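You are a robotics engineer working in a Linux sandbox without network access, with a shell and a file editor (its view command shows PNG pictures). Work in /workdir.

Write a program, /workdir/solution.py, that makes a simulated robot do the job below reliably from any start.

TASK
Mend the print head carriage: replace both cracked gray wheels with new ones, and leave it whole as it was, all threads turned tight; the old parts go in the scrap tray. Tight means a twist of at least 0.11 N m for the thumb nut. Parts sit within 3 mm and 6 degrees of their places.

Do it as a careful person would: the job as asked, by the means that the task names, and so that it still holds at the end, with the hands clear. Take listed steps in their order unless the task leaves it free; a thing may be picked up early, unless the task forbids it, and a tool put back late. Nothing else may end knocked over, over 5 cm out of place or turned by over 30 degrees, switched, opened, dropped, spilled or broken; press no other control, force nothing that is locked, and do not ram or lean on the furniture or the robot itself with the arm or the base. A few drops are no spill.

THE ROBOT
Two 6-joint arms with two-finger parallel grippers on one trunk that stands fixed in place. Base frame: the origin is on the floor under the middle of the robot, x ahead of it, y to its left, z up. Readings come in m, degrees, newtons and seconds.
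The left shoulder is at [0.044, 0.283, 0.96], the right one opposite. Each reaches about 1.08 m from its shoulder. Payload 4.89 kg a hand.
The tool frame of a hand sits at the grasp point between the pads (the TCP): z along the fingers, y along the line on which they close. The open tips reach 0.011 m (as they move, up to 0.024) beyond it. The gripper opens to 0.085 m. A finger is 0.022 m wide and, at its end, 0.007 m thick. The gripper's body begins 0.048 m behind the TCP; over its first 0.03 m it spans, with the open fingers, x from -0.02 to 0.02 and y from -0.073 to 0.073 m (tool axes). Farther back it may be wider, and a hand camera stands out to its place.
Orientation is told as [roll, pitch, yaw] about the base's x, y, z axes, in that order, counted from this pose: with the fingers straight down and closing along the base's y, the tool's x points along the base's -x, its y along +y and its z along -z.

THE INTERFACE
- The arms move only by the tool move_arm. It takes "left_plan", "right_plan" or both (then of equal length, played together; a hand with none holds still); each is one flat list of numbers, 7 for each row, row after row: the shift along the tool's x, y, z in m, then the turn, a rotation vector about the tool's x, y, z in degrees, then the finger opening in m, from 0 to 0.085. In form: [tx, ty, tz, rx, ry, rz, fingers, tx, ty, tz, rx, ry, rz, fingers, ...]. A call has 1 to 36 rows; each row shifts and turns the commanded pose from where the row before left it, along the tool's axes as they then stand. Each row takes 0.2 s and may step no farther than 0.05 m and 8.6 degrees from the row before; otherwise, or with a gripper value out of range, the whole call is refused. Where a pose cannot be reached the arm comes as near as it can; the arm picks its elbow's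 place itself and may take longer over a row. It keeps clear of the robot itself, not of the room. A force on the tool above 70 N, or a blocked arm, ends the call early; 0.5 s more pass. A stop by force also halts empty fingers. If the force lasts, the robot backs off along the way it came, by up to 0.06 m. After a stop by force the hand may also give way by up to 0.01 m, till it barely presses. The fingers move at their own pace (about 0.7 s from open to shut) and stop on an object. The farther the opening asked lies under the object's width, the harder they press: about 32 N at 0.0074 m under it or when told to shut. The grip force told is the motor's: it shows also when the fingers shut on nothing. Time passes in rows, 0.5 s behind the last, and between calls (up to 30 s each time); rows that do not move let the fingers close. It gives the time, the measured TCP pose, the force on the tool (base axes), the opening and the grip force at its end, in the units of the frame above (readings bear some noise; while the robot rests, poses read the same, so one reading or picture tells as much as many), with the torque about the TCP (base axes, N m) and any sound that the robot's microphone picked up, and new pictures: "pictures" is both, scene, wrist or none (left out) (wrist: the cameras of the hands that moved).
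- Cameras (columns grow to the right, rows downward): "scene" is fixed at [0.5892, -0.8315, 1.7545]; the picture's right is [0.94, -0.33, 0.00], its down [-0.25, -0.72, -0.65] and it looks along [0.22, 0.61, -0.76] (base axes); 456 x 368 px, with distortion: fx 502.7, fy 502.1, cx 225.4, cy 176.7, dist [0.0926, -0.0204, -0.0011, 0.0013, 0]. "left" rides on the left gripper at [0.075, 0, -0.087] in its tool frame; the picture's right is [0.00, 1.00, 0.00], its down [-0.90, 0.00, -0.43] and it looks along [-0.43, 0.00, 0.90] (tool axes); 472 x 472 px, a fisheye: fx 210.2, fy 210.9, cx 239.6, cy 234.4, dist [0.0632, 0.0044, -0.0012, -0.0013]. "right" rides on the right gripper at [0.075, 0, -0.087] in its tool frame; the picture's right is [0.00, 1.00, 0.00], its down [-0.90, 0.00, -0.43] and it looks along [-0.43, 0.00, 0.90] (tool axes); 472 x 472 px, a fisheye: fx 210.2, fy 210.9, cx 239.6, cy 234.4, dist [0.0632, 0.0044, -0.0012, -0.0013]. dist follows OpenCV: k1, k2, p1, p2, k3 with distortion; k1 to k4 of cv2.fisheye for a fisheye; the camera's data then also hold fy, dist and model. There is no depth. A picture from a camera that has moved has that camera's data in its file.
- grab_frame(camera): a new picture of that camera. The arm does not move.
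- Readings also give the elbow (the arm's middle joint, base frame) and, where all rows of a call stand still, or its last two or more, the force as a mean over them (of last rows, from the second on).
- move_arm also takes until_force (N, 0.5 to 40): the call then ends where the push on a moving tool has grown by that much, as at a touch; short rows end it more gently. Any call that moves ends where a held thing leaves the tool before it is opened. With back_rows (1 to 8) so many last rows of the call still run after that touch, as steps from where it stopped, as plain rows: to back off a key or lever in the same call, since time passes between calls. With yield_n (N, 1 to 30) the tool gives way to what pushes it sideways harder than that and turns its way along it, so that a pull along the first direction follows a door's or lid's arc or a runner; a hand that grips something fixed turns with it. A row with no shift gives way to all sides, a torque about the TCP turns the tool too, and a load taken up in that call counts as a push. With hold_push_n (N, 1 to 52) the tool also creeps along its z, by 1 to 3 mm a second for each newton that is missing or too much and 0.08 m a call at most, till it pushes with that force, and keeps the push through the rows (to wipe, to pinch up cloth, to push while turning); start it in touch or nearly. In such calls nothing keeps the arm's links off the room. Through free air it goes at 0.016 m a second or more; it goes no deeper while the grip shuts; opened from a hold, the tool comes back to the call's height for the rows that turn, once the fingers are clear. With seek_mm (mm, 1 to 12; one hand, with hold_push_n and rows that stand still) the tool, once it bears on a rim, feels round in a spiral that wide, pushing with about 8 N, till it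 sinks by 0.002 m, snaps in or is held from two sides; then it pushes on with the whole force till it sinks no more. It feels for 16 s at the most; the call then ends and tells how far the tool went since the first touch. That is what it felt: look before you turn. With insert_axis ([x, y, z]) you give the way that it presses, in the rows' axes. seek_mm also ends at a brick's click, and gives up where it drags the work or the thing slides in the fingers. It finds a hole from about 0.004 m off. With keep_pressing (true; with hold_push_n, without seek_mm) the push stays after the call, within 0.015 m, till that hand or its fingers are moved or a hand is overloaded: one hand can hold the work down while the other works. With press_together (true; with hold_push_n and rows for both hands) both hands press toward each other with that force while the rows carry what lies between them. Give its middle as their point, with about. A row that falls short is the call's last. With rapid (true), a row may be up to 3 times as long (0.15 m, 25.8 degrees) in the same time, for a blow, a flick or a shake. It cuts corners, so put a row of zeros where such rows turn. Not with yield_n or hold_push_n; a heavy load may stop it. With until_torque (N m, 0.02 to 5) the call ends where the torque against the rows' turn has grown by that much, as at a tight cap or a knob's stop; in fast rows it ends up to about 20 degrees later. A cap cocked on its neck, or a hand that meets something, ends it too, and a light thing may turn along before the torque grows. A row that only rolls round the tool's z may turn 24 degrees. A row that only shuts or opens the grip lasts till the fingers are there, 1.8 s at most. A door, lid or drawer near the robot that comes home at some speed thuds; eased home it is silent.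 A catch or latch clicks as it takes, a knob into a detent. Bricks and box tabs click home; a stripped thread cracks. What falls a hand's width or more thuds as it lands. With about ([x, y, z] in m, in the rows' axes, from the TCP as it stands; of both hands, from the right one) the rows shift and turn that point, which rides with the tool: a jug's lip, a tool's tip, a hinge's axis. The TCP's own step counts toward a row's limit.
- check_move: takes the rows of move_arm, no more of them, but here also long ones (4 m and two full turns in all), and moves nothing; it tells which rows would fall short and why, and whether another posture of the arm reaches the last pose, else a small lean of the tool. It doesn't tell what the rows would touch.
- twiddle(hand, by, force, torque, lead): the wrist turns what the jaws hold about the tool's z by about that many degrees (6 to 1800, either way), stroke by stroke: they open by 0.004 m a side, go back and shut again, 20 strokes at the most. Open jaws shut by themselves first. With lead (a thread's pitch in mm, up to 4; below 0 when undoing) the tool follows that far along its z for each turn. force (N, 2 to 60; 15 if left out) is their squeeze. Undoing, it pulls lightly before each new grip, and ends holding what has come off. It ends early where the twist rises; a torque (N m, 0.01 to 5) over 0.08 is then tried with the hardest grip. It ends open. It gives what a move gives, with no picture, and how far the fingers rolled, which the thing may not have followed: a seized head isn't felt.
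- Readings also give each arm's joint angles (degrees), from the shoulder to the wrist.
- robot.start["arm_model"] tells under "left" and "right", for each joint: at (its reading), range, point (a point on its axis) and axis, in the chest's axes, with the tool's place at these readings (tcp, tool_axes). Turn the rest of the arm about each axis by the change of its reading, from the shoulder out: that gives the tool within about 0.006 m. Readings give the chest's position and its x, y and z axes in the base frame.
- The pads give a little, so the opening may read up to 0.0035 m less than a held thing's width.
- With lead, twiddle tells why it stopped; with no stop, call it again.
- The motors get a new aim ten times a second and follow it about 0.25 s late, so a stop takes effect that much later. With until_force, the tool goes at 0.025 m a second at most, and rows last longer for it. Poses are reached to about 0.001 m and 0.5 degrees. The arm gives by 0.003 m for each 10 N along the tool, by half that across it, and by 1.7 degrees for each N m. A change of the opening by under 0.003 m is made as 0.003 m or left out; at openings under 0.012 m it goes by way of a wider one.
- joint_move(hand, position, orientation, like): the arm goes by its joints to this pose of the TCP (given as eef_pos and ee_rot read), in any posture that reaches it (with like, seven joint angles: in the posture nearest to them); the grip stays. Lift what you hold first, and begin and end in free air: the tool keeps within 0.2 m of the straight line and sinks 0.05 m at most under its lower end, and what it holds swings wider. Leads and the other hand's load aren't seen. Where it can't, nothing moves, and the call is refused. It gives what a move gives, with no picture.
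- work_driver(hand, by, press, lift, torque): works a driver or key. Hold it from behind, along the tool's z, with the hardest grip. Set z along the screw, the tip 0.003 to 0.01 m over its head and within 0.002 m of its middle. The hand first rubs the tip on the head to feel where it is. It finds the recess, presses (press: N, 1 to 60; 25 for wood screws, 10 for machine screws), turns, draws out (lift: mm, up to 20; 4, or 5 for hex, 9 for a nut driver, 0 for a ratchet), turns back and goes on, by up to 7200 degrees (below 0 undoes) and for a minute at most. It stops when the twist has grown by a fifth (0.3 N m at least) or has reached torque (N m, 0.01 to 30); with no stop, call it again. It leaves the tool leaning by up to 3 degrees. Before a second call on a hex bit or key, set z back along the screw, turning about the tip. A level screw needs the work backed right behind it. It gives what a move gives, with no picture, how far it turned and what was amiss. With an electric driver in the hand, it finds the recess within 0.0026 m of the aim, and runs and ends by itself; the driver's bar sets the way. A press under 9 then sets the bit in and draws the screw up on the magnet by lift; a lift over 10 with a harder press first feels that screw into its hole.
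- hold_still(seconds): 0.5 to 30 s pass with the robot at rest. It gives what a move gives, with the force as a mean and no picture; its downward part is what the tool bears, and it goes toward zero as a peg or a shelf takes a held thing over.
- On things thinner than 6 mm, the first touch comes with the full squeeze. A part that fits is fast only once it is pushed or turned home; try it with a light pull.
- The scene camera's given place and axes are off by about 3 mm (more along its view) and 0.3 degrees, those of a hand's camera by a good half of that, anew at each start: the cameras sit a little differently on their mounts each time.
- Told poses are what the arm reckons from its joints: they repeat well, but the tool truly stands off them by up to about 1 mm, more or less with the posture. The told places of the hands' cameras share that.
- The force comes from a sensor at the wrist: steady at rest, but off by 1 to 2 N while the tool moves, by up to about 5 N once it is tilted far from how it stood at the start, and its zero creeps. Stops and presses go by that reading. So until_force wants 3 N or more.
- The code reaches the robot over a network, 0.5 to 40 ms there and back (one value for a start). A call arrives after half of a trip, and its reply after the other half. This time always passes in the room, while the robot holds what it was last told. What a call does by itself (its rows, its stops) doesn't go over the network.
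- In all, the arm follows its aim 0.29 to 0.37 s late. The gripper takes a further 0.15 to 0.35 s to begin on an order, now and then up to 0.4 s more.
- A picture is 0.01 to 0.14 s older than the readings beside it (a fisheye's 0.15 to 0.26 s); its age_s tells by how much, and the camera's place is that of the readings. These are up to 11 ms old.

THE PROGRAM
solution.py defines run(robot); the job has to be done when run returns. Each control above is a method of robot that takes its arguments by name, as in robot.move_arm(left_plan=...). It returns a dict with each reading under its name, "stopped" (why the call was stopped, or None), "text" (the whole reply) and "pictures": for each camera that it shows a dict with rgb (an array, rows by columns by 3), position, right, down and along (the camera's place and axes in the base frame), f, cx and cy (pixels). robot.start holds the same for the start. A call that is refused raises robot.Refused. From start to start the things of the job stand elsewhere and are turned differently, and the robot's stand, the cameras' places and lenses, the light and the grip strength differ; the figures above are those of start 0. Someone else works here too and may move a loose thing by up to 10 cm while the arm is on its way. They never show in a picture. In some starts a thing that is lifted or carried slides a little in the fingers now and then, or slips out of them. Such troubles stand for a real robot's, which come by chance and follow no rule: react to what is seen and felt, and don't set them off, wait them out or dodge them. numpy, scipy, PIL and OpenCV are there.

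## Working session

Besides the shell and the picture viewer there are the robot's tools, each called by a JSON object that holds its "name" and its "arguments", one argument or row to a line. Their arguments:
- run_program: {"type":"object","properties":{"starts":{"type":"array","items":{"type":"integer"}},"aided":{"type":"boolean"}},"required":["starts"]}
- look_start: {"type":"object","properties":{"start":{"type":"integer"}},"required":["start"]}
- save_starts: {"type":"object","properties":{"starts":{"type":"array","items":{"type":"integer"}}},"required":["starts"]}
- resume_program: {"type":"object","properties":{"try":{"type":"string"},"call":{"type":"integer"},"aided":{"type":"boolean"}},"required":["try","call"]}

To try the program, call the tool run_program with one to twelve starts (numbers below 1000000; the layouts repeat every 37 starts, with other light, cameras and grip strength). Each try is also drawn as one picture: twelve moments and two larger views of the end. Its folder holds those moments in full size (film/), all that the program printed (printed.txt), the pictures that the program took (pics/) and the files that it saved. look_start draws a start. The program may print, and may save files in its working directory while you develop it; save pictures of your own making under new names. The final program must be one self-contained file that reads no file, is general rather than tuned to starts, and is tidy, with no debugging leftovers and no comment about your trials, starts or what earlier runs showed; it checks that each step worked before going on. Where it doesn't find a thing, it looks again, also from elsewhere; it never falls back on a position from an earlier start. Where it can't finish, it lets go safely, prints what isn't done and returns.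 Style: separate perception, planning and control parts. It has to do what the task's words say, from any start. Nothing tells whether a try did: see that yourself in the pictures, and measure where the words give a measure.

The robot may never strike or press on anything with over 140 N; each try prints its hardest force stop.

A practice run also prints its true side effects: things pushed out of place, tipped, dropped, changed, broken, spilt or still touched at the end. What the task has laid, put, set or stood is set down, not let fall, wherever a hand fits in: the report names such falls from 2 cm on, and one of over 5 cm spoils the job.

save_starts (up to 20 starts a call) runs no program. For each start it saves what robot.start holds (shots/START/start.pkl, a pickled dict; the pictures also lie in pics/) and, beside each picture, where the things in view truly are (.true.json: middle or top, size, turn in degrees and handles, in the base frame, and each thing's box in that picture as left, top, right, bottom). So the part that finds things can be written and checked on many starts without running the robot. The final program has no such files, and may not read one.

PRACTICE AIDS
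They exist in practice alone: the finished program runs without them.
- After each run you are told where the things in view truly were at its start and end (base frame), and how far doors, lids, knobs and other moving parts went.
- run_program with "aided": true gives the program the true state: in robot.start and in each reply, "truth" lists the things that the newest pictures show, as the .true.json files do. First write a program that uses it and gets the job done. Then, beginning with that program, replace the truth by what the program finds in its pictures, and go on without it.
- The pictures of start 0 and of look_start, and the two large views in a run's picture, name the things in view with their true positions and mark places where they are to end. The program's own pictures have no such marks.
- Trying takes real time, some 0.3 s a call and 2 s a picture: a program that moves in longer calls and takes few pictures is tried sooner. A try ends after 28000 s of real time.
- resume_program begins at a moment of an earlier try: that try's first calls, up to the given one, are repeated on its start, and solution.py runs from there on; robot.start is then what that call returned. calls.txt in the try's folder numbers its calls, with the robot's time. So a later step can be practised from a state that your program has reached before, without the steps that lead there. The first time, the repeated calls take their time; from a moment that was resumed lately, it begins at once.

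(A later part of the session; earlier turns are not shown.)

```bash
cd /workdir; ls; wc -l src/*.py; ls runs | tail -20; cat runs/012_start20/printed.txt; cat runs/012_start20/trace.txt | cut -c1-220 | head -100
```

```text
build.sh
dev
pics
runs
shots
solution.py
src
start0
  124 src/a_head.py
  188 src/b_see.py
  150 src/c_find.py
   93 src/d_plan.py
  181 src/e_arm.py
  502 src/f_job.py
 1238 total
009_start0
009_start1
009_start16
009_start21
009_start3
009_start9
010_start3
010_start9
011_start0
011_start10
011_start18
011_start19
011_start20
011_start23
011_start25
011_start27
011_start35
011_start4
012_start20
012_start35
[32] Trying again: the views of the carriage do not agree
[46] Trying again: the carriage is not to be seen
[60] Trying again: the carriage is not to be seen
[76] Trying again: the carriage is not to be seen
[88] Trying again: the views of the carriage do not agree
[102] Trying again: the carriage is not to be seen
[103] Not done: measure; reach; far; back
1 t2 r1 l survey.use.rest.travel.move xy 0.4994 0.5502 z240.1 rot 0.0 -0.1 33.6 j7 0 F 0.3 -0.4 0.4 T 0.14 0.11 0.02 w85.3 g0  
2 t6 r3 r survey.look_at.travel.move xy 0.7833 -0.3100 z199.6 rot -0.2 -0.1 -91.9 j7 90 F 0.0 0.4 -0.2 T -0.06 -0.02 0.01 w50.4 g0  
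4 t8 r5 r survey.look_at.travel.move xy 0.7980 -0.1067 z200.2 rot 0.0 0.0 -76.6 j7 90 F 0.2 0.6 0.0 T -0.03 -0.02 0.01 w50.4 g0  
6 t12 r7 r survey.use.rest.travel.move xy 0.4985 -0.5499 z237.8 rot 0.2 0.2 -33.3 j7 -0 F -0.2 -0.4 0.0 T -0.04 0.02 0.00 w50.4 g0  
7 t14 r9 l survey.look_at.travel.move xy 0.7588 0.6057 z199.7 rot 0.1 -0.2 115.4 j7 90 F -0.0 -0.4 0.6 T 0.05 0.02 0.01 w50.4 g0  
9 t16 r10 l survey.look_at.travel.move xy 0.7735 0.4294 z200.5 rot 0.0 0.0 101.6 j7 90 F -0.2 -0.9 0.3 T 0.10 -0.01 0.00 w50.4 g0  
11 t19 r12 l survey.look_at.travel.move xy 0.7892 0.2290 z200.4 rot 0.1 0.0 85.9 j7 90 F 0.1 -0.6 0.6 T 0.06 0.04 0.00 w50.4 g0  
   # find_carriage [None 0.0000]
   # find_carriage [None 0.0000]
   # find_carriage [None 0.0000]
   # find_carriage [(0.8357,0.1815,242.9) 0.5940]
   # find_carriage [(0.8369,0.1808,242.8) 0.7987]
   # find_tray [None 0.0000]
   # find_tray [(0.8412,0.0093,55.0) 0.9650]
   # find_tray [None 0.0000]
   # find_tray [None 0.0000]
   # find_tray [(0.8453,0.0052,55.0) 0.8958]
   # find_parts []
   # find_parts [(1.0034,-0.0400,0.0)]
   # find_parts []
   # find_parts [(0.9162,0.3426,0.0)]
   # find_parts []
   # find_new_wheels [(1.0034,-0.0400,0.0) (0.9162,0.3426,0.0)]
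13 t22 r15 l measure.locate_carriage.track.look_at.travel.move xy 0.8458 0.2403 z100.6 rot -0.2 0.0 86.4 j7 90 F 0.1 -0.4 0.8 T 0.05 -0.10 0.00 w50.4 g0  
   # find_carriage [None 0.0000]
15 t25 r18 l measure.locate_carriage.track.look_at.travel.move xy 0.8288 0.1212 z180.2 rot -0.1 -0.2 -101.9 j7 -90 F 0.1 -0.7 0.6 T 0.12 0.00 -0.02 w50.4 g0  
   # find_carriage [(0.8286,0.1940,332.6) 0.4310]
17 t27 r19 l measure.locate_carriage.track.look_at.travel.move xy 0.8219 0.1345 z99.7 rot 0.3 -0.1 -100.9 j7 -90 F 0.3 -0.4 0.2 T 0.08 0.01 0.03 w50.4 g0  
   # find_carriage [None 0.0000]
19 t30 r22 l measure.locate_carriage.track.look_at.travel.move xy 0.8358 0.2530 z180.4 rot 0.1 -0.1 87.6 j7 90 F 0.3 -0.2 0.4 T 0.04 0.04 0.02 w50.4 g0  
   # find_carriage [(0.8266,0.1785,512.7) 0.3829]
21 t32 r23 l measure.locate_carriage.track.look_at.travel.move xy 0.8347 0.2381 z100.0 rot 0.3 -0.1 86.4 j7 90 F 0.3 -0.7 0.3 T 0.09 0.03 0.01 w50.4 g0  
   # find_carriage [(0.8267,0.1789,152.9) 0.4033]
23 t34 r25 l measure.travel.move xy 0.8263 0.1790 z130.1 rot 0.0 -0.3 -17.9 j7 -10 F 0.2 -0.6 0.5 T 0.11 0.06 0.01 w50.4 g0  
25 t37 r27 l measure.travel.move xy 0.8268 0.1790 z75.5 rot 0.2 0.0 117.0 j7 125 F 0.4 -0.2 0.9 T 0.02 0.07 0.01 w50.4 g0  
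27 t39 r29 l measure.travel.move xy 0.8269 0.1792 z76.0 rot 0.2 -0.2 27.4 j7 35 F 0.2 -0.4 0.9 T 0.06 0.05 0.00 w50.4 g0  
29 t41 r30 l measure.travel.move xy 0.8268 0.1783 z76.4 rot -0.1 -0.1 -62.9 j7 -55 F 0.3 -0.5 0.4 T 0.05 0.07 0.00 w50.4 g0  
31 t43 r32 l measure.travel.move xy 0.8265 0.1790 z76.1 rot -0.2 0.0 -152.8 j7 -145 F 0.5 -0.5 0.3 T 0.07 0.07 -0.01 w50.4 g0  
   # calibrate [(0.8235,0.1797,152.7) [ 1.9 -0.1 -0.2 -4.2  2.2  0.4] [0.9 0.2] 0.3002]
   # PRINT Trying again: the views of the carriage do not agree
33 t46 r35 l measure.locate_carriage.track.look_at.travel.move xy 0.8351 0.2383 z99.8 rot -0.2 0.0 86.3 j7 90 F 0.1 -0.4 0.4 T 0.06 0.02 -0.02 w50.4 g0  
   # find_carriage [None 0.0000]
35 t50 r37 l measure.locate_carriage.track.look_at.travel.move xy 0.8184 0.1199 z179.6 rot -0.2 0.0 -102.0 j7 -90 F -0.1 -0.7 0.3 T 0.11 -0.04 0.01 w50.4 g0  
   # find_carriage [None 0.0000]
37 t53 r39 l measure.locate_carriage.track.look_at.travel.move xy 0.8456 0.0858 z180.6 rot -0.2 0.0 76.0 j7 90 F 0.2 -0.2 0.1 T 0.00 0.05 -0.01 w50.4 g0  
   # find_carriage [(0.8368,0.1810,243.0) 0.6901]
39 t55 r41 l measure.locate_carriage.track.look_at.travel.move xy 0.8451 0.2406 z99.4 rot -0.1 0.2 86.6 j7 90 F -0.1 0.1 0.5 T 0.03 -0.07 0.04 w50.4 g0  
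   # find_carriage [None 0.0000]
41 t58 r43 l measure.locate_carriage.track.look_at.travel.move xy 0.8284 0.1213 z179.8 rot -0.1 0.1 -101.8 j7 -90 F 0.3 -0.3 0.7 T 0.01 0.00 -0.01 w50.4 g0  
   # find_carriage [(0.8319,0.1843,242.7) 0.8103]
43 t60 r45 l measure.locate_carriage.track.look_at.travel.move xy 0.8246 0.1253 z100.0 rot -0.1 0.1 -101.7 j7 -90 F 0.3 -0.5 0.4 T 0.04 0.04 0.02 w50.4 g0  
   # find_carriage [None 0.0000]
45 t63 r47 l measure.locate_carriage.track.look_at.travel.move xy 0.8396 0.2439 z179.8 rot -0.1 -0.1 86.8 j7 90 F 0.1 -0.5 0.7 T 0.09 0.01 -0.02 w50.4 g0  
   # find_carriage [(0.8361,0.1814,242.7) 0.7943]
   # PRINT Trying again: the carriage is not to be seen
47 t65 r49 l measure.locate_carriage.track.look_at.travel.move xy 0.8346 0.2377 z99.9 rot -0.1 -0.1 86.7 j7 90 F 0.2 -0.7 0.7 T 0.14 0.00 0.01 w50.4 g0  
   # find_carriage [None 0.0000]
49 t68 r51 l measure.locate_carriage.track.look_at.travel.move xy 0.8185 0.1198 z180.7 rot -0.1 -0.3 -102.4 j7 -90 F -0.1 -0.1 0.3 T 0.02 -0.01 0.02 w50.4 g0  
   # find_carriage [None 0.0000]
51 t71 r53 l measure.locate_carriage.track.look_at.travel.move xy 0.8447 0.0860 z180.3 rot 0.0 0.2 76.1 j7 90 F 0.3 -0.3 0.2 T 0.05 0.09 0.00 w50.4 g0  
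   # find_carriage [(0.8365,0.1808,243.1) 0.6831]
53 t73 r55 l measure.locate_carriage.track.look_at.travel.move xy 0.8456 0.2411 z100.3 rot -0.3 -0.2 86.8 j7 90 F 0.2 -0.2 0.2 T 0.09 0.03 0.01 w50.4 g0  
   # find_carriage [None 0.0000]
55 t76 r57 l measure.locate_carriage.track.look_at.travel.move xy 0.8279 0.1206 z180.3 rot -0.4 0.0 -102.1 j7 -90 F 0.1 -0.2 0.3 T 0.03 0.00 0.02 w50.4 g0  
   # find_carriage [(0.8286,0.1939,332.8) 0.4195]
57 t78 r59 l measure.locate_carriage.track.look_at.travel.move xy 0.8213 0.1347 z99.5 rot 0.0 0.1 -101.1 j7 -90 F 0.3 -0.2 0.7 T 0.03 0.06 0.01 w50.4 g0  
   # find_carriage [None 0.0000]
59 t81 r61 l measure.locate_carriage.track.look_at.travel.move xy 0.8355 0.2536 z180.5 rot -0.3 0.0 87.8 j7 90 F 0.2 -0.6 0.8 T 0.12 0.04 0.01 w50.4 g0  
   # find_carriage [(0.8265,0.1786,152.9) 0.3793]
   # PRINT Trying again: the carriage is not to be seen
61 t85 r63 l measure.locate_carriage.track.look_at.travel.move xy 0.8184 0.1189 z99.9 rot -0.3 -0.1 -102.4 j7 -90 F 0.1 -0.3 0.8 T 0.03 0.04 0.00 w50.4 g0  
   # find_carriage [None 0.0000]
63 t88 r65 l measure.locate_carriage.track.look_at.travel.move xy 0.8340 0.2384 z179.6 rot -0.2 0.0 86.5 j7 90 F 0.4 -0.5 0.7 T 0.09 0.05 0.02 w50.4 g0  
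   # find_carriage [None 0.0000]
65 t92 r68 l measure.locate_carriage.track.look_at.travel.move xy 0.8087 -0.0281 z180.6 rot -0.1 0.0 -112.1 j7 -90 F -0.3 -0.3 0.5 T 0.03 -0.03 0.00 w50.4 g0  
   # find_carriage [(0.8324,0.1849,243.0) 0.7383]
67 t94 r70 l measure.locate_carriage.track.look_at.travel.move xy 0.8243 0.1257 z99.9 rot 0.2 -0.3 -101.5 j7 -90 F -0.0 0.2 0.6 T 0.05 -0.04 0.00 w50.4 g0  
   # find_carriage [None 0.0000]
69 t97 r72 l measure.locate_carriage.track.look_at.travel.move xy 0.8406 0.2440 z180.3 rot 0.1 -0.3 86.8 j7 90 F -0.1 -0.2 0.7 T 0.02 -0.05 0.01 w50.4 g0  
   # find_carriage [(0.8266,0.1786,152.7) 0.4114]
71 t99 r73 l measure.locate_carriage.track.look_at.travel.move xy 0.8340 0.2375 z99.9 rot 0.2 0.2 86.8 j7 90 F 0.3 -0.4 0.1 T 0.07 0.04 0.03 w50.4 g0  
   # find_carriage [None 0.0000]
73 t102 r76 l measure.locate_carriage.track.look_at.travel.move xy 0.8185 0.1194 z180.2 rot 0.0 -0.1 -102.3 j7 -90 F -0.1 -0.1 0.7 T 0.04 -0.01 -0.01 w50.4 g0  
   # find_carriage [None 0.0000]
75 t105 r77 l measure.locate_carriage.track.look_at.travel.move xy 0.8447 0.0855 z179.8 rot 0.0 -0.3 75.6 j7 90 F 0.3 0.1 0.6 T 0.02 0.05 0.01 w50.4 g0  
   # find_carriage [(0.8364,0.1810,243.0) 0.6831]
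   # PRINT Trying again: the carriage is not to be seen
77 t107 r79 l measure.locate_carriage.track.look_at.travel.move xy 0.8345 0.2382 z98.8 rot -0.1 0.2 86.9 j7 90 F 0.0 0.2 0.8 T 0.04 -0.04 0.00 w50.4 g0  
   # find_carriage [(0.8263,0.1791,152.8) 0.3893]
79 t110 r81 l measure.travel.move xy 0.8262 0.1786 z130.4 rot 0.2 -0.2 22.1 j7 30 F -0.2 -0.4 0.8 T 0.10 -0.01 -0.01 w50.4 g0  
81 t112 r83 l measure.travel.move xy 0.8258 0.1794 z75.7 rot 0.1 0.0 157.1 j7 165 F 0.0 0.0 0.7 T 0.02 0.01 0.02 w50.4 g0  
83 t114 r85 l measure.travel.move xy 0.8258 0.1794 z76.5 rot 0.0 0.0 67.1 j7 75 F -0.2 -0.0 0.6 T -0.02 -0.02 0.00 w50.4 g0  
85 t116 r86 l measure.travel.move xy 0.8270 0.1786 z75.7 rot 0.0 -0.2 -22.9 j7 -15 F -0.2 -0.3 0.5 T 0.07 -0.02 0.02 w50.4 g0  
87 t118 r88 l measure.travel.move xy 0.8257 0.1794 z76.2 rot -0.3 -0.1 -112.8 j7 -105 F 0.2 -0.5 0.2 T 0.13 0.02 0.00 w50.4 g0  
   # calibrate [(0.8236,0.1800,152.7) [ 2.  -0.   0.3 -3.4  1.1 -0.1] [0.8 0.1] 0.2938]
   # PRINT Trying again: the views of the carriage do not agree
89 t122 r90 l measure.locate_carriage.track.look_at.travel.move xy 0.8344 0.2385 z99.7 rot 0.0 -0.1 86.4 j7 90 F -0.2 0.0 1.1 T -0.04 -0.02 0.03 w50.4 g0  
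   # find_carriage [None 0.0000]
91 t125 r92 l measure.locate_carriage.track.look_at.travel.move xy 0.8184 0.1198 z180.4 rot 0.0 -0.1 -102.0 j7 -90 F -0.5 -0.1 0.4 T -0.01 -0.10 0.01 w50.4 g0  
   # find_carriage [None 0.0000]
```

```bash
cd /workdir; cat src/a_head.py src/b_see.py
```

```text
"""Mend the print head carriage: swap its two cracked wheels for new ones."""
import math
from dataclasses import dataclass

import cv2
import numpy as np
from scipy import ndimage
from scipy.spatial.transform import Rotation

# ======================================================================================
# The parts. Lengths in m, angles in degrees, heights above the table.
# ======================================================================================

TABLE = 0.74
UP = np.array([0.0, 0.0, 1.0])

STUDS = np.array([[0.028, 0.0203], [-0.028, 0.0203], [0.0, -0.0203]])  # in the carriage's frame
STUD_TOP = 0.058
BLOCK = np.array([0.0, 0.010])  # the grip block on the front plate, in the carriage's frame
NUT_TIGHT, NUT_FREE = 0.056, 0.061  # a nut's top when it is down, and when it is off its thread
TRAY_INSIDE = np.array([0.100, 0.075])
TRAY_FLOOR = 0.004


@dataclass(frozen=True)
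class Kind:
    name: str
    width: float  # across the grip
    radius: float  # of the room it takes up on the table
    hold: float  # how far above its underside the finger tips take it
    seat: float  # where its underside comes to rest on a stud


NUT = Kind("thumb nut", 0.025, 0.013, 0.0025, 0.049)
PLATE = Kind("front plate", 0.014, 0.039, 0.007, 0.041)
SPACER = Kind("spacer", 0.012, 0.006, 0.002, 0.030)
OLD_WHEEL = Kind("cracked wheel", 0.024, 0.012, 0.002, 0.019)
NEW_WHEEL = Kind("new wheel", 0.024, 0.012, 0.002, 0.019)


@dataclass(frozen=True, eq=False)
class Station:
    """A place on the carriage at which the hand works, in the carriage's frame."""
    spot: np.ndarray
    closing: float  # the fingers clear the grip block when they close within 30 degrees of this
    camera: float  # from this side the hand's camera sees the most of the base


AT_STUDS = [Station(STUDS[0], 106, 196), Station(STUDS[1], 74, -16), Station(STUDS[2], 0, 90)]
AT_BLOCK = Station(BLOCK, 0, 270)


def turned(yaw):
    """The 2 x 2 matrix of a turn by yaw."""
    c, s = math.cos(math.radians(yaw)), math.sin(math.radians(yaw))
    return np.array([[c, -s], [s, c]])


def toward(angle):
    return turned(angle)[:, 0]


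def wrap(angle, period=360.0):
    return (angle + period / 2) % period - period / 2


def bearing(vector):
    return math.degrees(math.atan2(vector[1], vector[0]))


def distance(a, b):
    return float(np.hypot(a[0] - b[0], a[1] - b[1]))


def at_height(xy, height):
    """Points in the base frame, this high above the table."""
    xy = np.asarray(xy, float)
    return np.concatenate([xy, np.full(xy.shape[:-1] + (1,), TABLE + height)], -1)


@dataclass
class Pose:
    """Where a thing stands on the table."""
    xy: np.ndarray
    yaw: float = 0.0

    def point(self, local):
        return self.xy + np.asarray(local) @ turned(self.yaw).T

    def points(self, local):
        return np.column_stack([self.point(local[:, :2]), TABLE + local[:, 2]])

    def local(self, xy):
        return (xy - self.xy) @ turned(self.yaw)


@dataclass(eq=False)
class Part:
    kind: Kind
    station: Station
    pose: Pose = None  # where it was last known to lie; None while it is on the carriage
    top: float = NUT_TIGHT  # of a nut on its stud, as last felt


def round_solid(profile, centre=(0.0, 0.0)):
    """Points on a turned part with this profile of (radius, height) pairs."""
    a = np.linspace(0, 2 * np.pi, 48, endpoint=False)
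    return np.vstack([np.column_stack([centre[0] + r * np.cos(a), centre[1] + r * np.sin(a),
                                       np.full(a.size, z)]) for r, z in profile])


def slab_solid(length, width, corner, profile):
    """Points on a slab with round corners and a profile of (inset, height) pairs."""
    points = []
    for inset, z in profile:
        for k, (sx, sy) in enumerate([(1, 1), (-1, 1), (-1, -1), (1, -1)]):
            for a in np.linspace(0, np.pi / 2, 7) + k * np.pi / 2:
                points.append([sx * (length / 2 - corner) + (corner - inset) * math.cos(a),
                               sy * (width / 2 - corner) + (corner - inset) * math.sin(a), z])
    return np.array(points)


BASE_SOLID = slab_solid(0.100, 0.086, 0.0102, [(0.002, 0), (0, 0.002), (0, 0.0085), (0.001, 0.0095)])
NUT_SOLIDS = [round_solid([(0.01255, 0.047), (0.01255, NUT_TIGHT)], stud) for stud in STUDS]

# ======================================================================================
# Perception
# ======================================================================================

WOOD = np.array([200.0, 170.0, 128.0])  # every picture is balanced to give the table this colour


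def step(x, width):
    return 0.5 + 0.5 * np.tanh(x / width)


def coolness(rgb):
    """About -0.14 on the table, 0 on gray things and 0.3 on the blue base."""
    return (rgb[..., 2] - rgb[..., 0]) / (rgb.sum(-1) + 20)


def redness(rgb):
    """About 0.06 on the table and 0.25 on the nuts and the tray."""
    return (rgb[..., 0] - rgb[..., 1]) / (rgb.sum(-1) + 20)


def is_blue(rgb):
    return step(coolness(rgb) - 0.05, 0.06)


def is_orange(rgb):
    return step(redness(rgb) - 0.16, 0.04)


def is_wood(rgb):
    return (coolness(rgb) < -0.06) & (redness(rgb) < 0.13)


class View:
    """One picture of a hand camera, with the camera's place corrected by its mounting error."""

    def __init__(self, picture, mount, gap):
        self.picture = picture
        self.gap = gap  # the width that is free to look through between the fingers
        self.told_place = np.array(picture["position"], float)
        u, _, vt = np.linalg.svd(np.array([picture[k] for k in ("right", "down", "along")], float))
        self.told_axes = u @ vt
        self.remount(mount)
        self.rgb = picture["rgb"].astype(np.float32)
        grid = np.mgrid[-0.1:0.1:0.005, -0.1:0.1:0.005].reshape(2, -1).T * 1.6
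        samples = self.sample(self.project(at_height(self.place[:2] + grid, 0))[None])[0]
        warm = samples[(coolness(samples) < -0.07) & (redness(samples) < 0.14) & (samples[:, 1] > 70)]
        if len(warm) > 50:
            self.rgb *= (WOOD / np.median(warm, 0)).astype(np.float32)

    def remount(self, mount):
        self.place = self.told_place + self.told_axes.T @ mount[:3]
        self.axes = Rotation.from_rotvec(mount[3:]).as_matrix().T @ self.told_axes

    def project(self, points):
        pic = self.picture
        q = (np.asarray(points, float) - self.place) @ self.axes.T
        radius = np.hypot(q[..., 0], q[..., 1]) + 1e-12
        angle = np.arctan2(radius, q[..., 2])
        scale = angle * np.polyval([*pic["dist"][3::-1], 1.0], angle ** 2) / radius
        return np.stack([pic["f"] * q[..., 0] * scale + pic["cx"],
                         pic["fy"] * q[..., 1] * scale + pic["cy"]], -1)

    def sees(self, points):
        """Which points lie in the picture, not too aslant, and are not hidden by the hand."""
        rays = points - self.place
        right, down, along = np.moveaxis(rays @ self.axes.T, -1, 0)
        length = np.linalg.norm(rays, axis=-1)
        inward, outward = 0.903 * down + 0.43 * along, 0.903 * along - 0.43 * down
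        past_tips = inward < (0.51 + 1.2 * self.gap) * outward
        between = (np.abs(right) * 0.086 < (self.gap / 2 - 0.003) * inward) & (inward < 1.2 * outward)
        return (along > 0.55 * length) & (-rays[..., 2] > 0.6 * length) & (past_tips | between)

    def sample(self, pixels):
        pixels = pixels.astype(np.float32)
        colours = cv2.remap(self.rgb, pixels[..., 0], pixels[..., 1], cv2.INTER_CUBIC)
        return np.maximum(colours, 0)


def silhouette(view, solid, pose):
    """Points of a convex solid that make its outline in the view, and the outline's normals."""
    world = pose.points(solid)
    rays = world - view.place
    ahead = rays.mean(0) / np.linalg.norm(rays.mean(0))
    across = np.cross(ahead, view.axes[1])
    across /= np.linalg.norm(across)
    flat = np.column_stack([rays @ across, rays @ np.cross(ahead, across)])
    flat *= view.picture["f"] / (rays @ ahead)[:, None]
    first = cv2.convexHull(flat.astype(np.float32), returnPoints=False)[:, 0]
    second = np.roll(first, -1)
    lengths = np.linalg.norm(flat[second] - flat[first], axis=1)
    ends = np.concatenate([[0], np.cumsum(lengths)])
    along = np.linspace(0, ends[-1], int(np.clip(ends[-1] / 1.5, 24, 400)), endpoint=False)
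    k = np.searchsorted(ends, along, side="right") - 1
    sides = solid[second[k]] - solid[first[k]]
    points = solid[first[k]] + sides * ((along - ends[k]) / lengths[k])[:, None]
    pixels = view.project(pose.points(points))
    tangents = view.project(pose.points(points + 1e-3 * sides)) - pixels
    normals = tangents[:, ::-1] * [1, -1] / np.linalg.norm(tangents, axis=1, keepdims=True)
    return points, pixels, normals * np.sign(np.sum(normals * (pixels - pixels.mean(0))))


@dataclass
class Edges:
    """Outline points of a solid, and the pixels at which a view really shows that outline."""
    view: View
    points: np.ndarray
    pixels: np.ndarray
    normals: np.ndarray
    share: float

    def misfit(self, pose):
        return np.sum((self.view.project(pose.points(self.points)) - self.pixels) * self.normals, 1)


def find_edges(view, solid, pose, inside, reach, outside=None):
    """Search across the expected outline, up to reach pixels, for the end of the inside colour."""
    points, pixels, normals = silhouette(view, solid, pose)
    offsets = np.arange(-reach - 2.5, reach + 2.51, 0.25)
    colours = view.sample(pixels[:, None] + offsets[None, :, None] * normals[:, None])
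    member = inside(colours)
    gap = 8
    score = member[:, :-2 * gap] * (1 - member[:, 2 * gap:])
    score *= np.clip(member[:, gap - 3:-gap - 3] - member[:, gap + 3:3 - gap], 0, 1)
    best = np.argmax(score * (1 - 0.3 * np.abs(offsets[gap:-gap]) / (reach + 1)), 1)
    rows = np.arange(len(pixels))
    within, beyond = colours[rows, best], colours[rows, best + 2 * gap]
    found = score[rows, best] > 0.2
    if outside is not None:
        found &= outside(beyond)
    blend = np.einsum("ijk,ik->ij", colours, within - beyond)
    middles = (offsets[:-1] + offsets[1:]) / 2
    slope = np.clip(blend[:, :-1] - blend[:, 1:], 0, None) ** 2
    slope *= np.abs(middles[None] - offsets[best + gap][:, None]) <= 2
    shift = (slope * middles).sum(1) / (slope.sum(1) + 1e-9)
    return Edges(view, points[found], (pixels + shift[:, None] * normals)[found], normals[found],
                 float(found.mean()))


def robust_fit(misfit, x, expected, spread, tolerance):
    """Gauss-Newton on pixel misfits, blind to outliers and held near what is expected."""
    for _ in range(3):
        r = misfit(x)
        slopes = np.column_stack([(misfit(x + 0.01 * d) - r) / 0.01 for d in np.diag(spread)])
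        weighted = slopes.T / (1 + (r / tolerance) ** 2)
        x = x - spread * np.linalg.solve(weighted @ slopes + np.eye(len(x)),
                                         weighted @ r + (x - expected) / spread)
    return x


def fit_base(view, guess):
    """The pose of the blue base near a guess, and the share of its outline that agrees."""
    x = np.array([*guess.xy, guess.yaw])
    for reach in (7, 4, 2):
        edges = find_edges(view, BASE_SOLID, Pose(x[:2], x[2]), is_blue, reach, is_wood)
        if edges.share < 0.1:
            return guess, 0.0
        x = robust_fit(lambda v: edges.misfit(Pose(v[:2], v[2])), x, x,
                       np.array([0.01, 0.01, 10.0]), 0.25 * reach)
    pose = Pose(x[:2], x[2])
    return pose, edges.share * float(np.mean(np.abs(edges.misfit(pose)) < 0.8))


def calibrate(views, guess):
    """From views all round the whole carriage: its pose, the camera's mounting error, the amount
    by which light and shadow shift the base's outline, and the share of outlines that agree."""
    x = expected = np.array([*guess.xy, guess.yaw] + [0.0] * 8)
    spread = np.array([0.02, 0.02, 10.0] + [0.002] * 3 + [0.004] * 3 + [0.0003] * 2)

    def poses(v):
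        for view in views:
            view.remount(v[3:9])
        return Pose(v[:2], v[2]), Pose(v[:2] + v[9:], v[2])

    def misfit(v):
        stack, base = poses(v)
        return np.concatenate([e.misfit(base) for e in base_edges]
                              + [0.6 * e.misfit(stack) for e in nut_edges])

    for reach in (9, 6, 3, 2):
        stack, base = poses(x)
        base_edges = [find_edges(v, BASE_SOLID, base, is_blue, reach, is_wood) for v in views]
        nut_edges = [find_edges(v, nut, stack, is_orange, reach) for v in views for nut in NUT_SOLIDS]
        x = robust_fit(misfit, x, expected, spread, 0.25 * reach)
    share = np.mean([e.share for e in base_edges + nut_edges]) * np.mean(np.abs(misfit(x)) < 0.8)
    return poses(x)[0], x[3:9], x[9:], float(share)
```

```bash
cd /workdir; cat src/c_find.py src/d_plan.py
```

```text
class Patch:
    """A square of the table as it would look from straight above, and what on it is not table."""

    def __init__(self, view, centre, half, height=0.007, cell=0.001):
        ticks = np.arange(-half, half + cell / 2, cell)
        self.cell = cell
        self.xy = np.asarray(centre[:2]) + np.stack(np.meshgrid(ticks, ticks, indexing="ij"), -1)
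        points = at_height(self.xy, height)
        self.seen = view.sees(points)
        self.rgb = rgb = view.sample(view.project(points))
        wood = (is_wood(rgb) & self.seen & (rgb[..., 1] > 60)).astype(np.float32)[..., None]
        box = (int(0.07 / cell),) * 2
        table = (cv2.blur(rgb * wood, box) + 0.01 * WOOD) / (cv2.blur(wood, box)[..., None] + 0.01)
        self.brightness = rgb.sum(-1) / table.sum(-1)
        self.red = (redness(rgb) - redness(table) > 0.045) & self.seen
        self.blue = (coolness(rgb) > 0.04) & self.seen
        self.gray = (coolness(rgb) - coolness(table) > 0.055) | (self.brightness < 0.45)
        self.gray &= self.seen & ~self.red & ~self.blue
        self.clear = self.seen & ~self.red & ~self.gray & ~self.blue

    def share(self, mask, inner, outer):
        """For each cell: how much of the ring around it is in the mask."""
        n = math.ceil(outer / self.cell)
        radius = np.hypot(*np.mgrid[-n:n + 1, -n:n + 1]) * self.cell
        ring = ((radius >= inner) & (radius <= outer)).astype(np.float32)
        return cv2.filter2D(mask.astype(np.float32), -1, ring / ring.sum(),
                            borderType=cv2.BORDER_CONSTANT)

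    def discs(self, mask, radius):
        """The middles of round spots of about this radius in the mask."""
        filled = self.share(mask, 0, radius)
        around = self.share(self.seen & ~mask, radius + 0.004, radius + 0.008)
        score = np.where((filled > 0.7) & (around > 0.88), filled + around, 0)
        found = []
        while score.max() > 0:
            peak = self.xy[np.unravel_index(score.argmax(), score.shape)]
            gap = np.linalg.norm(self.xy - peak, axis=-1)
            found.append(self.xy[mask & (gap < radius + 0.004)].mean(0))
            score[gap < 2 * radius] = 0
        return found

    def blobs(self, mask, least, most):
        """The cells of each connected piece of the mask whose area lies between these."""
        mask = cv2.morphologyEx(mask.astype(np.uint8), cv2.MORPH_CLOSE, np.ones((3, 3), np.uint8))
        count, labels, stats, _ = cv2.connectedComponentsWithStats(mask)
        return [self.xy[labels == k] for k in range(1, count)
                if least <= stats[k, cv2.CC_STAT_AREA] * self.cell ** 2 <= most]

    def rim_brightness(self, xy):
        gap = np.linalg.norm(self.xy - xy, axis=-1)
        return float(np.median(self.brightness[(gap > 0.008) & (gap < 0.0105)]))


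def rectangle(cells):
    """The pose, length and width of the smallest rectangle around these cells."""
    centre, (a, b), angle = cv2.minAreaRect((cells * 1000).astype(np.float32))
    pose = Pose(np.array(centre) / 1000, angle if a >= b else angle + 90)
    return pose, max(a, b) / 1000, min(a, b) / 1000


def nuts_seen(view, carriage):
    """How many of the studs of a carriage in this pose show an orange nut."""
    rings = [carriage.points(round_solid([(0.008, NUT_TIGHT)], stud)) for stud in STUDS]
    return float(np.sum(np.mean(redness(view.sample(view.project(np.array(rings)))) > 0.1, 1)))


def find_carriage(view, near, half, last_yaw=0.0):
    """Its pose (or None) and how sure that is. Without nuts, the last yaw tells front from back."""
    patch = Patch(view, near, half, 0.0095, 0.002)
    roughs = [rectangle(cells)[0] for cells in patch.blobs(patch.blue, 0.0015, 0.012)]
    fits = [fit_base(view, Pose(rough.xy, rough.yaw + turn))
            for rough in roughs for turn in range(0, 180, 15)]
    pose, share = max(fits, key=lambda fit: fit[1], default=(None, 0.0))
    if share < 0.35:
        return None, 0.0
    yaw = last_yaw + wrap(pose.yaw - last_yaw, 180)
    same, other = Pose(pose.xy, yaw), Pose(pose.xy, yaw + 180)
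    return (other if nuts_seen(view, other) > nuts_seen(view, same) + 0.6 else same), share


def find_tray(view, near, half):
    """Its pose (or None) and how sure that is."""
    patch = Patch(view, near, half, 0.016, 0.002)
    best = None, 0.0
    for cells in patch.blobs(redness(patch.rgb) * patch.seen > 0.14, 0.005, 0.016):
        pose, length, width = rectangle(cells)
        sure = 1 - (abs(length - 0.112) + abs(width - 0.087)) / 0.04
        if sure > best[1] and len(cells) * patch.cell ** 2 > 0.7 * length * width:
            best = pose, sure
    return best


def find_plates(patch):
    """Poses of the grip block of gray shapes whose outline is that of the front plate."""
    directions = np.array([toward(a) for a in range(0, 360, 10)])
    found = []
    for cells in patch.blobs(patch.gray, 0.0018, 0.004):
        extent, fits = (cells @ directions.T).max(0), []
        for yaw in range(0, 360, 2):
            rest = extent - (STUDS @ turned(yaw).T @ directions.T).max(0) - 0.0085
            xy = 2 * rest @ directions / len(directions)
            fits.append((np.abs(rest - directions @ xy).mean(), yaw, xy))
        misfit, yaw, xy = min(fits, key=lambda fit: fit[0])
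        if misfit < 0.0015:
            found.append(Pose(Pose(xy, yaw).point(BLOCK), yaw))
    return found


def find_parts(view, kind, near, half):
    """Poses of the parts of this kind that lie on the bare table."""
    patch = Patch(view, near, half, 0.003 if kind is PLATE else 0.007)
    if kind is PLATE:
        return find_plates(patch)
    spots = patch.discs(patch.red if kind is NUT else patch.gray, kind.radius)
    darkest, brightest = {NEW_WHEEL: (0.0, 0.66), OLD_WHEEL: (0.55, 1.05)}.get(kind, (0.0, np.inf))
    return [Pose(xy) for xy in spots if darkest <= patch.rim_brightness(xy) <= brightest]


def count_scrapped(view, tray):
    """How many wheels lie in the tray, going by the area of gray in it."""
    patch = Patch(view, tray.xy, 0.07, TRAY_FLOOR + 0.007)
    inside = np.all(np.abs(tray.local(patch.xy)) < TRAY_INSIDE / 2, -1)
    gray = inside & patch.seen & (redness(patch.rgb) < 0.07)
    return round(np.sum(gray) * patch.cell ** 2 / (math.pi * 0.0125 ** 2))


def find_new_wheels(views):
    """Dark discs on the table, those that the most views agree on first."""
    groups = []
    for view in views:
        for pose in find_parts(view, NEW_WHEEL, view.place, 0.3):
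            group = next((g for g in groups if distance(g[0], pose.xy) < 0.02), None)
            if group is None:
                groups.append([pose.xy])
            else:
                group.append(pose.xy)
    return [Pose(np.mean(group, 0)) for group in sorted(groups, key=len, reverse=True)]


def table_top(views):
    """A grid of places, and which of them most views show as bare table. The floor is redder."""
    votes = 0
    for view in views:
        patch = Patch(view, (0.8, 0.15), 0.65, 0.0, 0.005)
        r, g, b = np.moveaxis(cv2.blur(patch.rgb, (3, 3)), -1, 0)
        bare = patch.clear & (2 * g - r - b > 0.07 * (r - b + 10))
        votes = votes + patch.seen * (2.0 * bare - 1)
    return patch.xy, ndimage.uniform_filter((votes > 0).astype(float), 5) > 0.5


# ======================================================================================
# Planning
# ======================================================================================

TIP = 0.0245  # from the TCP to the tips of nearly shut fingers
CARRY = 0.076  # at this height of the tips, what they hold clears the studs


class Reach:
    """Where one arm gets to, with its fingers pointing down or leaning outward."""

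    def __init__(self, side):
        self.sign = 1 if side == "left" else -1
        self.foot = np.array([0.06, 0.42 * self.sign])

    def radius(self, xy):
        return np.linalg.norm(xy - self.foot, axis=-1)

    @staticmethod
    def limit(lean=0.0, height=CARRY):
        """How far from the arm's foot the finger tips get with the elbow still a little bent."""
        s, c = math.sin(math.radians(lean)), math.cos(math.radians(lean))
        hand = 0.242 + TIP
        wrist_rise = TABLE + height + hand * c - 0.1 * s - 0.96
        return math.hypot(math.sqrt(0.795 ** 2 - wrist_rise ** 2) + hand * s + 0.1 * c, 0.134)

    def lean(self, xy):
        """The least lean with which the hand works at this place; infinite if none will do."""
        return next((lean for lean in (0, 12, 18, 24, 30, 36) if self.radius(xy) <= self.limit(lean)),
                    math.inf)

    def clamp(self, xy, height=CARRY):
        """The nearest place that the upright hand gets to."""
        return self.foot + (xy - self.foot) * min(1.0, self.limit(0, height) / self.radius(xy))

    def heading(self, xy):
        """The hand's yaw there with the wrist in the middle of its range, camera toward the robot."""
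        return bearing(xy - self.foot) + self.sign * math.degrees(math.asin(0.134 / self.radius(xy)))

    def yaw_like(self, xy, yaw, period=360.0):
        """Of the yaws equal to this one but for the period, the one that suits the wrist best."""
        middle = self.heading(xy)
        return middle + float(np.clip(wrap(yaw - middle, period), -170, 170))


def outside_of(pose, size, xy):
    """How far places lie outside a rectangle."""
    return np.linalg.norm(np.maximum(np.abs(pose.local(xy)) - np.asarray(size) / 2, 0), axis=-1)


class Ground:
    """The table top: where parts can be laid aside, and where the carriage can be slid to."""

    def __init__(self, grid, bare, carriage, tray, wheels):
        things = [(carriage.xy, 0.1), (tray.xy, 0.09)] + [(wheel.xy, 0.025) for wheel in wheels]
        for xy, radius in things:
            bare = bare | (np.linalg.norm(grid - xy, axis=-1) < radius)
        room = ndimage.distance_transform_edt(np.pad(bare, 1))[1:-1, 1:-1]
        self.xy, self.room = grid[bare], room[bare] * distance(grid[0, 0], grid[0, 1])
        self.front = min(xy[0] for xy, _ in things) - 0.02

    def bears(self, xy):
        return np.linalg.norm(self.xy - xy, axis=1).min() < 0.025

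    def free_spot(self, kind, reach, carriage, tray, taken, helper=None):
        """A place for a part near the carriage or, with a helper, between the two arms."""
        xy, extra = self.xy, max(0.0, kind.radius - 0.013)
        from_carriage = np.linalg.norm(xy - carriage.xy, axis=1)
        fit = (reach.radius(xy) < reach.limit() - 0.012) & (from_carriage > 0.12 + extra)
        fit &= outside_of(tray, TRAY_INSIDE, xy) > 0.05 + extra
        for place, radius in taken:
            fit &= np.linalg.norm(xy - place, axis=1) > 0.045 + radius + extra
        cost = from_carriage if helper is None else helper.radius(xy) + 0.3 * from_carriage
        cost = cost + 10 * np.maximum(0.06 + extra - self.room, 0) + 3 * np.maximum(self.front - xy[:, 0], 0)
        fit &= self.room > 0.03 + extra
        return xy[fit][np.argmin(cost[fit])] if fit.any() else None

    def working_pose(self, reach, carriage, tray, taken):
        """The nearest free pose of the carriage in which the upright hand gets to every stud."""
        outline = BASE_SOLID[:28, :2]
        outline = np.vstack([outline, (outline + np.roll(outline, 1, 0)) / 2])
        places = self.xy[self.room > 0.06]
        for xy in [carriage.xy, *places[np.argsort(np.linalg.norm(places - carriage.xy, axis=1))[:3000]]]:
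            pose = Pose(xy, carriage.yaw)
            if reach.radius(pose.point(STUDS)).max() > reach.limit() - 0.008:
                continue
            if xy is carriage.xy or (
                    outside_of(tray, TRAY_INSIDE, pose.point(outline)).min() > 0.012
                    and all(outside_of(pose, (0.100, 0.086), place) > radius + 0.012 for place, radius in taken)):
                return pose
        return None
```

```bash
cd /workdir; cat src/e_arm.py; cat dev/trace.py dev/surveyonly.py dev/pk.py
```

```text
# ======================================================================================
# Control
# ======================================================================================

class Missed(Exception):
    """A step did not work out this time."""


def orientation(yaw, pitch=0.0, roll=0.0):
    return Rotation.from_euler("xyz", [roll, pitch, yaw], degrees=True).as_matrix() * [-1, 1, -1]


class Arm:
    """One arm, told in terms of its finger tips: their place, their height, the hand's yaw."""

    def __init__(self, robot, side):
        self.robot, self.side, self.reach = robot, side, Reach(side)
        self.reading = robot.start
        self.opening = 0.085
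        self.lean = 0.0
        self.load = None
        self.mount = np.zeros(6)

    def read(self, name):
        return np.array(self.reading[f"{self.side}_{name}"], float)

    @property
    def tips(self):
        roll, pitch, yaw = self.read("ee_rot")
        return self.read("eef_pos") + TIP * orientation(yaw, pitch, roll)[:, 2]

    @property
    def xy(self):
        return self.tips[:2]

    @property
    def height(self):
        return self.tips[2] - TABLE

    @property
    def yaw(self):
        """Counted on through full turns, as the wrist does."""
        joints = self.read("joint angles")
        rough = self.reach.sign * (joints[6] - joints[0])
        return rough + wrap(self.read("ee_rot")[2] - rough)

    @property
    def width(self):
        return float(self.read("grip_width"))

    @property
    def twist(self):
        """The torque against a clockwise turn."""
        return float(self.read("wrist_torque")[2])

    def row(self, down=0.0, roll=0.0):
        return [0.0, 0.0, down, 0.0, 0.0, roll, self.opening]

    def rolls(self, angle, pace=24.0):
        """Rows that turn the hand clockwise about its fingers."""
        n = math.ceil(abs(angle) / pace)
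        return [self.row(roll=angle / n) for _ in range(n)]

    def still(self, n=2):
        return [self.row()] * n

    def play(self, rows, **guard):
        """Run the rows. True if the guard ended them."""
        for k in range(0, len(rows), 36):
            plan = {f"{self.side}_plan": [float(v) for row in rows[k:k + 36] for v in row]}
            self.reading = self.robot.move_arm(**plan, pictures="none", **guard)
            if self.load and self.width < self.load.kind.width - 0.005:
                part, self.load = self.load, None
                part.pose = Pose(self.xy)
                raise Missed(f"the {part.kind.name} slipped out of the fingers")
            if self.reading["stopped"] and not guard:
                raise Missed(self.reading["stopped"])
            if self.reading["stopped"]:
                return True
        return False

    def move(self, xy, height, yaw=None, lean=None, pace=0.04, still=1, **guard):
        """Go there in a straight line. A lean is outward when the camera is on the far side."""
        (roll0, pitch0, _), yaw0 = self.read("ee_rot"), self.yaw
        yaw = yaw0 if yaw is None else yaw
        self.lean = self.lean if lean is None else lean
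        shift = at_height(xy, height) - TIP * orientation(yaw, self.lean)[:, 2] - self.read("eef_pos")
        n = max(1, math.ceil(max(np.linalg.norm(shift) / pace, abs(self.lean - pitch0) / 4)))
        if self.lean and pitch0 > 2:
            n = max(n, math.ceil(abs(yaw - yaw0) / 6))
        spare = yaw - yaw0 - float(np.clip(yaw - yaw0, -6 * n, 6 * n))
        before, after = (spare, 0.0) if self.lean else (0.0, spare)
        rows = self.rolls(-before)
        axes = orientation(yaw0, pitch0, roll0) @ Rotation.from_euler("z", -before, degrees=True).as_matrix()
        for t in np.arange(1, n + 1) / n:
            following = orientation(yaw0 + before + (yaw - yaw0 - spare) * t,
                                    pitch0 + (self.lean - pitch0) * t, roll0 * (1 - t))
            turn = Rotation.from_matrix(axes.T @ following).as_rotvec(degrees=True)
            rows.append([*(axes.T @ shift / n), *turn, self.opening])
            axes = following
        return self.play(rows + self.rolls(-after) + self.still(still), **guard)

    def rise(self, height=CARRY):
        if self.height < height - 0.003:
            self.move(self.xy, height, pace=0.008 if self.load else 0.02, still=0)

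    def travel(self, xy, yaw, height=CARRY, lean=0.0):
        """Go there clear of the things on the table, and come to rest."""
        self.rise()
        self.move(xy, height, yaw, lean, pace=0.025 if self.load else 0.04, still=2)
        if distance(self.xy, xy) > 0.006:
            raise Missed(f"the {self.side} hand fell short of its aim")

    def poise(self, xy, height, yaw):
        """Stand exactly there. The arm ignores tiny steps, so corrections ride on steps down."""
        for _ in range(3):
            for above in (0.006, 0.003, 0.0):
                self.move(xy, height + above, yaw, pace=0.01)
            if distance(self.xy, xy) < 0.0003:
                return

    def descend(self, height):
        """Go straight down through what should be free air."""
        for _ in range(2):
            self.move(self.xy, height, pace=0.005, still=0, until_force=4)
            if self.height < height + 0.002:
                return
        raise Missed("something is in the way of the hand")

    def touch(self, height):
        """Feel down to a little under this height. The height of the touch, or None."""
        for _ in range(2):
            if not self.move(self.xy, height - 0.004, pace=0.002, still=0, until_force=3.5):
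                return None
            if self.height < height + 0.002:
                break
        return self.height

    def seek(self):
        """Feel for the stud with the held part, then take the push off."""
        if not self.play(self.still(), hold_push_n=8, seek_mm=2):
            self.play([self.row(down=-0.004)])
        self.move(self.xy, self.height + 0.0025)

    def jaws(self, opening):
        self.opening = max(0.0, opening)
        self.play(self.still(1))

    def grip(self, width):
        """Shut the fingers on something of this width. False if they find nothing like it."""
        self.jaws(width - 0.010)
        return abs(self.width - width) < 0.003

    def let_go(self, clearance=0.008):
        self.load = None
        self.jaws(min(0.085, self.width + clearance))

    def weight(self):
        """The downward force on the hand at rest."""
        self.play(self.still(4))
        return -float(self.read("mean force")[2])

    def look(self):
        picture = self.robot.grab_frame(camera=self.side)["pictures"][self.side]
        return View(picture, self.mount, 0.0 if self.load else self.width)

    def look_at(self, xy, height, side=1):
        """A view with the camera nearly over this place and the fingers to one side of it."""
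        if not self.load:
            self.opening = 0.05
        place = self.reach.clamp(xy + 0.06 * toward(self.reach.heading(xy) + 90 * side), height)
        self.travel(place, self.reach.heading(place) + 90 * side, height)
        return self.look()

    def rest(self):
        """Out of the way, beside the table."""
        place = np.array([0.5, 0.55 * self.reach.sign])
        self.rise(0.12)
        self.travel(place, self.reach.heading(place), 0.24)


# ---------------- development only ----------------
import pickle as _pickle, sys as _sys, time as _time, traceback as _tb
class _Rec:
    def __init__(s, robot):
        s.r = robot; s.start = robot.start; s.Refused = robot.Refused; s.n = 0; s.last = robot.start; s.T0 = _time.time(); s.job = None
        s.f = open('trace.txt', 'a')
    def where(s):
        f = _sys._getframe(2); names = []
        while f:
            if f.f_code.co_name in ('carry_out', 'run', '_run'): break
            if f.f_code.co_name not in ('play', '<listcomp>', '<genexpr>'): names.append(f.f_code.co_name)
            f = f.f_back
        return '.'.join(names[::-1])
    def note(s, *a): print('   #', *a, file=s.f, flush=True)
    def move_arm(s, **k):
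        s.n += 1; r = s.last = s.r.move_arm(**k); h = 'left' if 'left_plan' in k else 'right'
        ro = r[h + '_ee_rot']; p = np.array(r[h + '_eef_pos']) + TIP * orientation(ro[2], ro[1], ro[0])[:, 2]
        F = r.get(h + '_mean force') or r[h + '_force']; T = r[h + '_wrist_torque']
        print('%d t%.0f r%.0f %s %s xy %.4f %.4f z%.1f rot %.1f %.1f %.1f j7 %.0f F %.1f %.1f %.1f T %.2f %.2f %.2f w%.1f g%.0f %s %s' % (
            s.n, r['t'], _time.time() - s.T0, h[0], s.where(), p[0], p[1], (p[2] - TABLE) * 1e3, *ro, r[h + '_joint angles'][6], *F, *T, r[h + '_grip_width'] * 1e3,
            r[h + '_grasp_force'], (r['stopped'] or '')[:150].replace('the force on the tool changed by as much as was asked', 'TOUCH').split('; the commanded')[0],
            ' '.join(l for l in r['text'].split('\n') if 'sound' in l or 'microphone' in l)), file=s.f, flush=True)
        return r
    def grab_frame(s, camera):
        s.n += 1; r = s.r.grab_frame(camera=camera); arm = s.job.arm
        with open('pics.pks', 'ab') as f:
            _pickle.dump(dict(tag=s.where(), side=camera, call=s.n, pos=s.last[camera + '_eef_pos'], rot=s.last[camera + '_ee_rot'], w=0.0 if arm.load else s.last[camera + '_grip_width'],
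                              mount=arm.mount, pic=r['pictures'][camera], truth=r.get('truth', [])), f)
        return r
_rec = None
def _show(v):
    if isinstance(v, Pose): return '(%.4f,%.4f,%.1f)' % (*v.xy, v.yaw)
    if isinstance(v, (tuple, list)): return '[' + ' '.join(_show(u) for u in v) + ']'
    if isinstance(v, np.ndarray): return str(np.round(v * 1e3, 1))
    if isinstance(v, float): return '%.4f' % v
    return str(v)
def _noted(name, f):
    def g(*a, **k):
        v = f(*a, **k); _rec.note(name, _show(v)); return v
    return g
for _n in ('calibrate', 'find_parts', 'find_tray', 'count_scrapped', 'find_new_wheels'): globals()[_n] = _noted(_n, globals()[_n])
_fit = fit_base
def fit_base(view, guess):
    v = _fit(view, guess)
    if _sys._getframe(1).f_code.co_name == 'sight': _rec.note('fit_base', _show(v), 'moved', _show(v[0].xy - guess.xy), '%.1f' % (v[0].yaw - guess.yaw))
    return v
find_carriage = _noted('find_carriage', find_carriage)
Job.wrench = _noted('wrench', Job.wrench); Job.spot_for = _noted('spot', Job.spot_for)
_init = Job.__init__
def _job_init(self, robot): _init(self, robot); robot.job = self
Job.__init__ = _job_init
_run = run
def print(*a, _p=print, **k):
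    if 'file' in k: return _p(*a, **k)
    _p('[%d]' % _rec.n, *a); _rec.note('PRINT', *a)
def run(robot):
    global _rec
    _rec = _Rec(robot); _run(_rec)
def _steps(self):
    yield "survey", self.survey, ()
    yield "measure", self.measure, ()
    yield "reach", self.bring_within_reach, ()
    def far():
        for p in self.new_wheels:
            self.locate(p)
            if self.arm.reach.lean(p.pose.xy): self.fetch(p)
        self.locate_tray()
    yield "far", far, ()
    yield "back", self.put_back, ()
Job.steps = _steps
Job.tighten = lambda self, nut: None
import pickle,sys,numpy as np,cv2
from PIL import Image
def load(f):
    P=[]
    with open(f,'rb') as h:
        while True:
            try: P.append(pickle.load(h))
            except EOFError: return P
def sheet(ims,n,out='dev/m.png'):
    ims=list(ims)
    while len(ims)%n: ims.append(np.zeros_like(ims[0]))
    Image.fromarray(np.vstack([np.hstack(ims[k:k+n]) for k in range(0,len(ims),n)])).save(out)
def crop(p,box=(160,150,320,310),sc=2):
    im=cv2.resize(p['pic']['rgb'][box[1]:box[3],box[0]:box[2]],None,fx=sc,fy=sc,interpolation=cv2.INTER_CUBIC)
    cv2.putText(im,f"{p['call']} {p['tag']}",(3,14),0,0.45,(255,255,0),1); return im
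```

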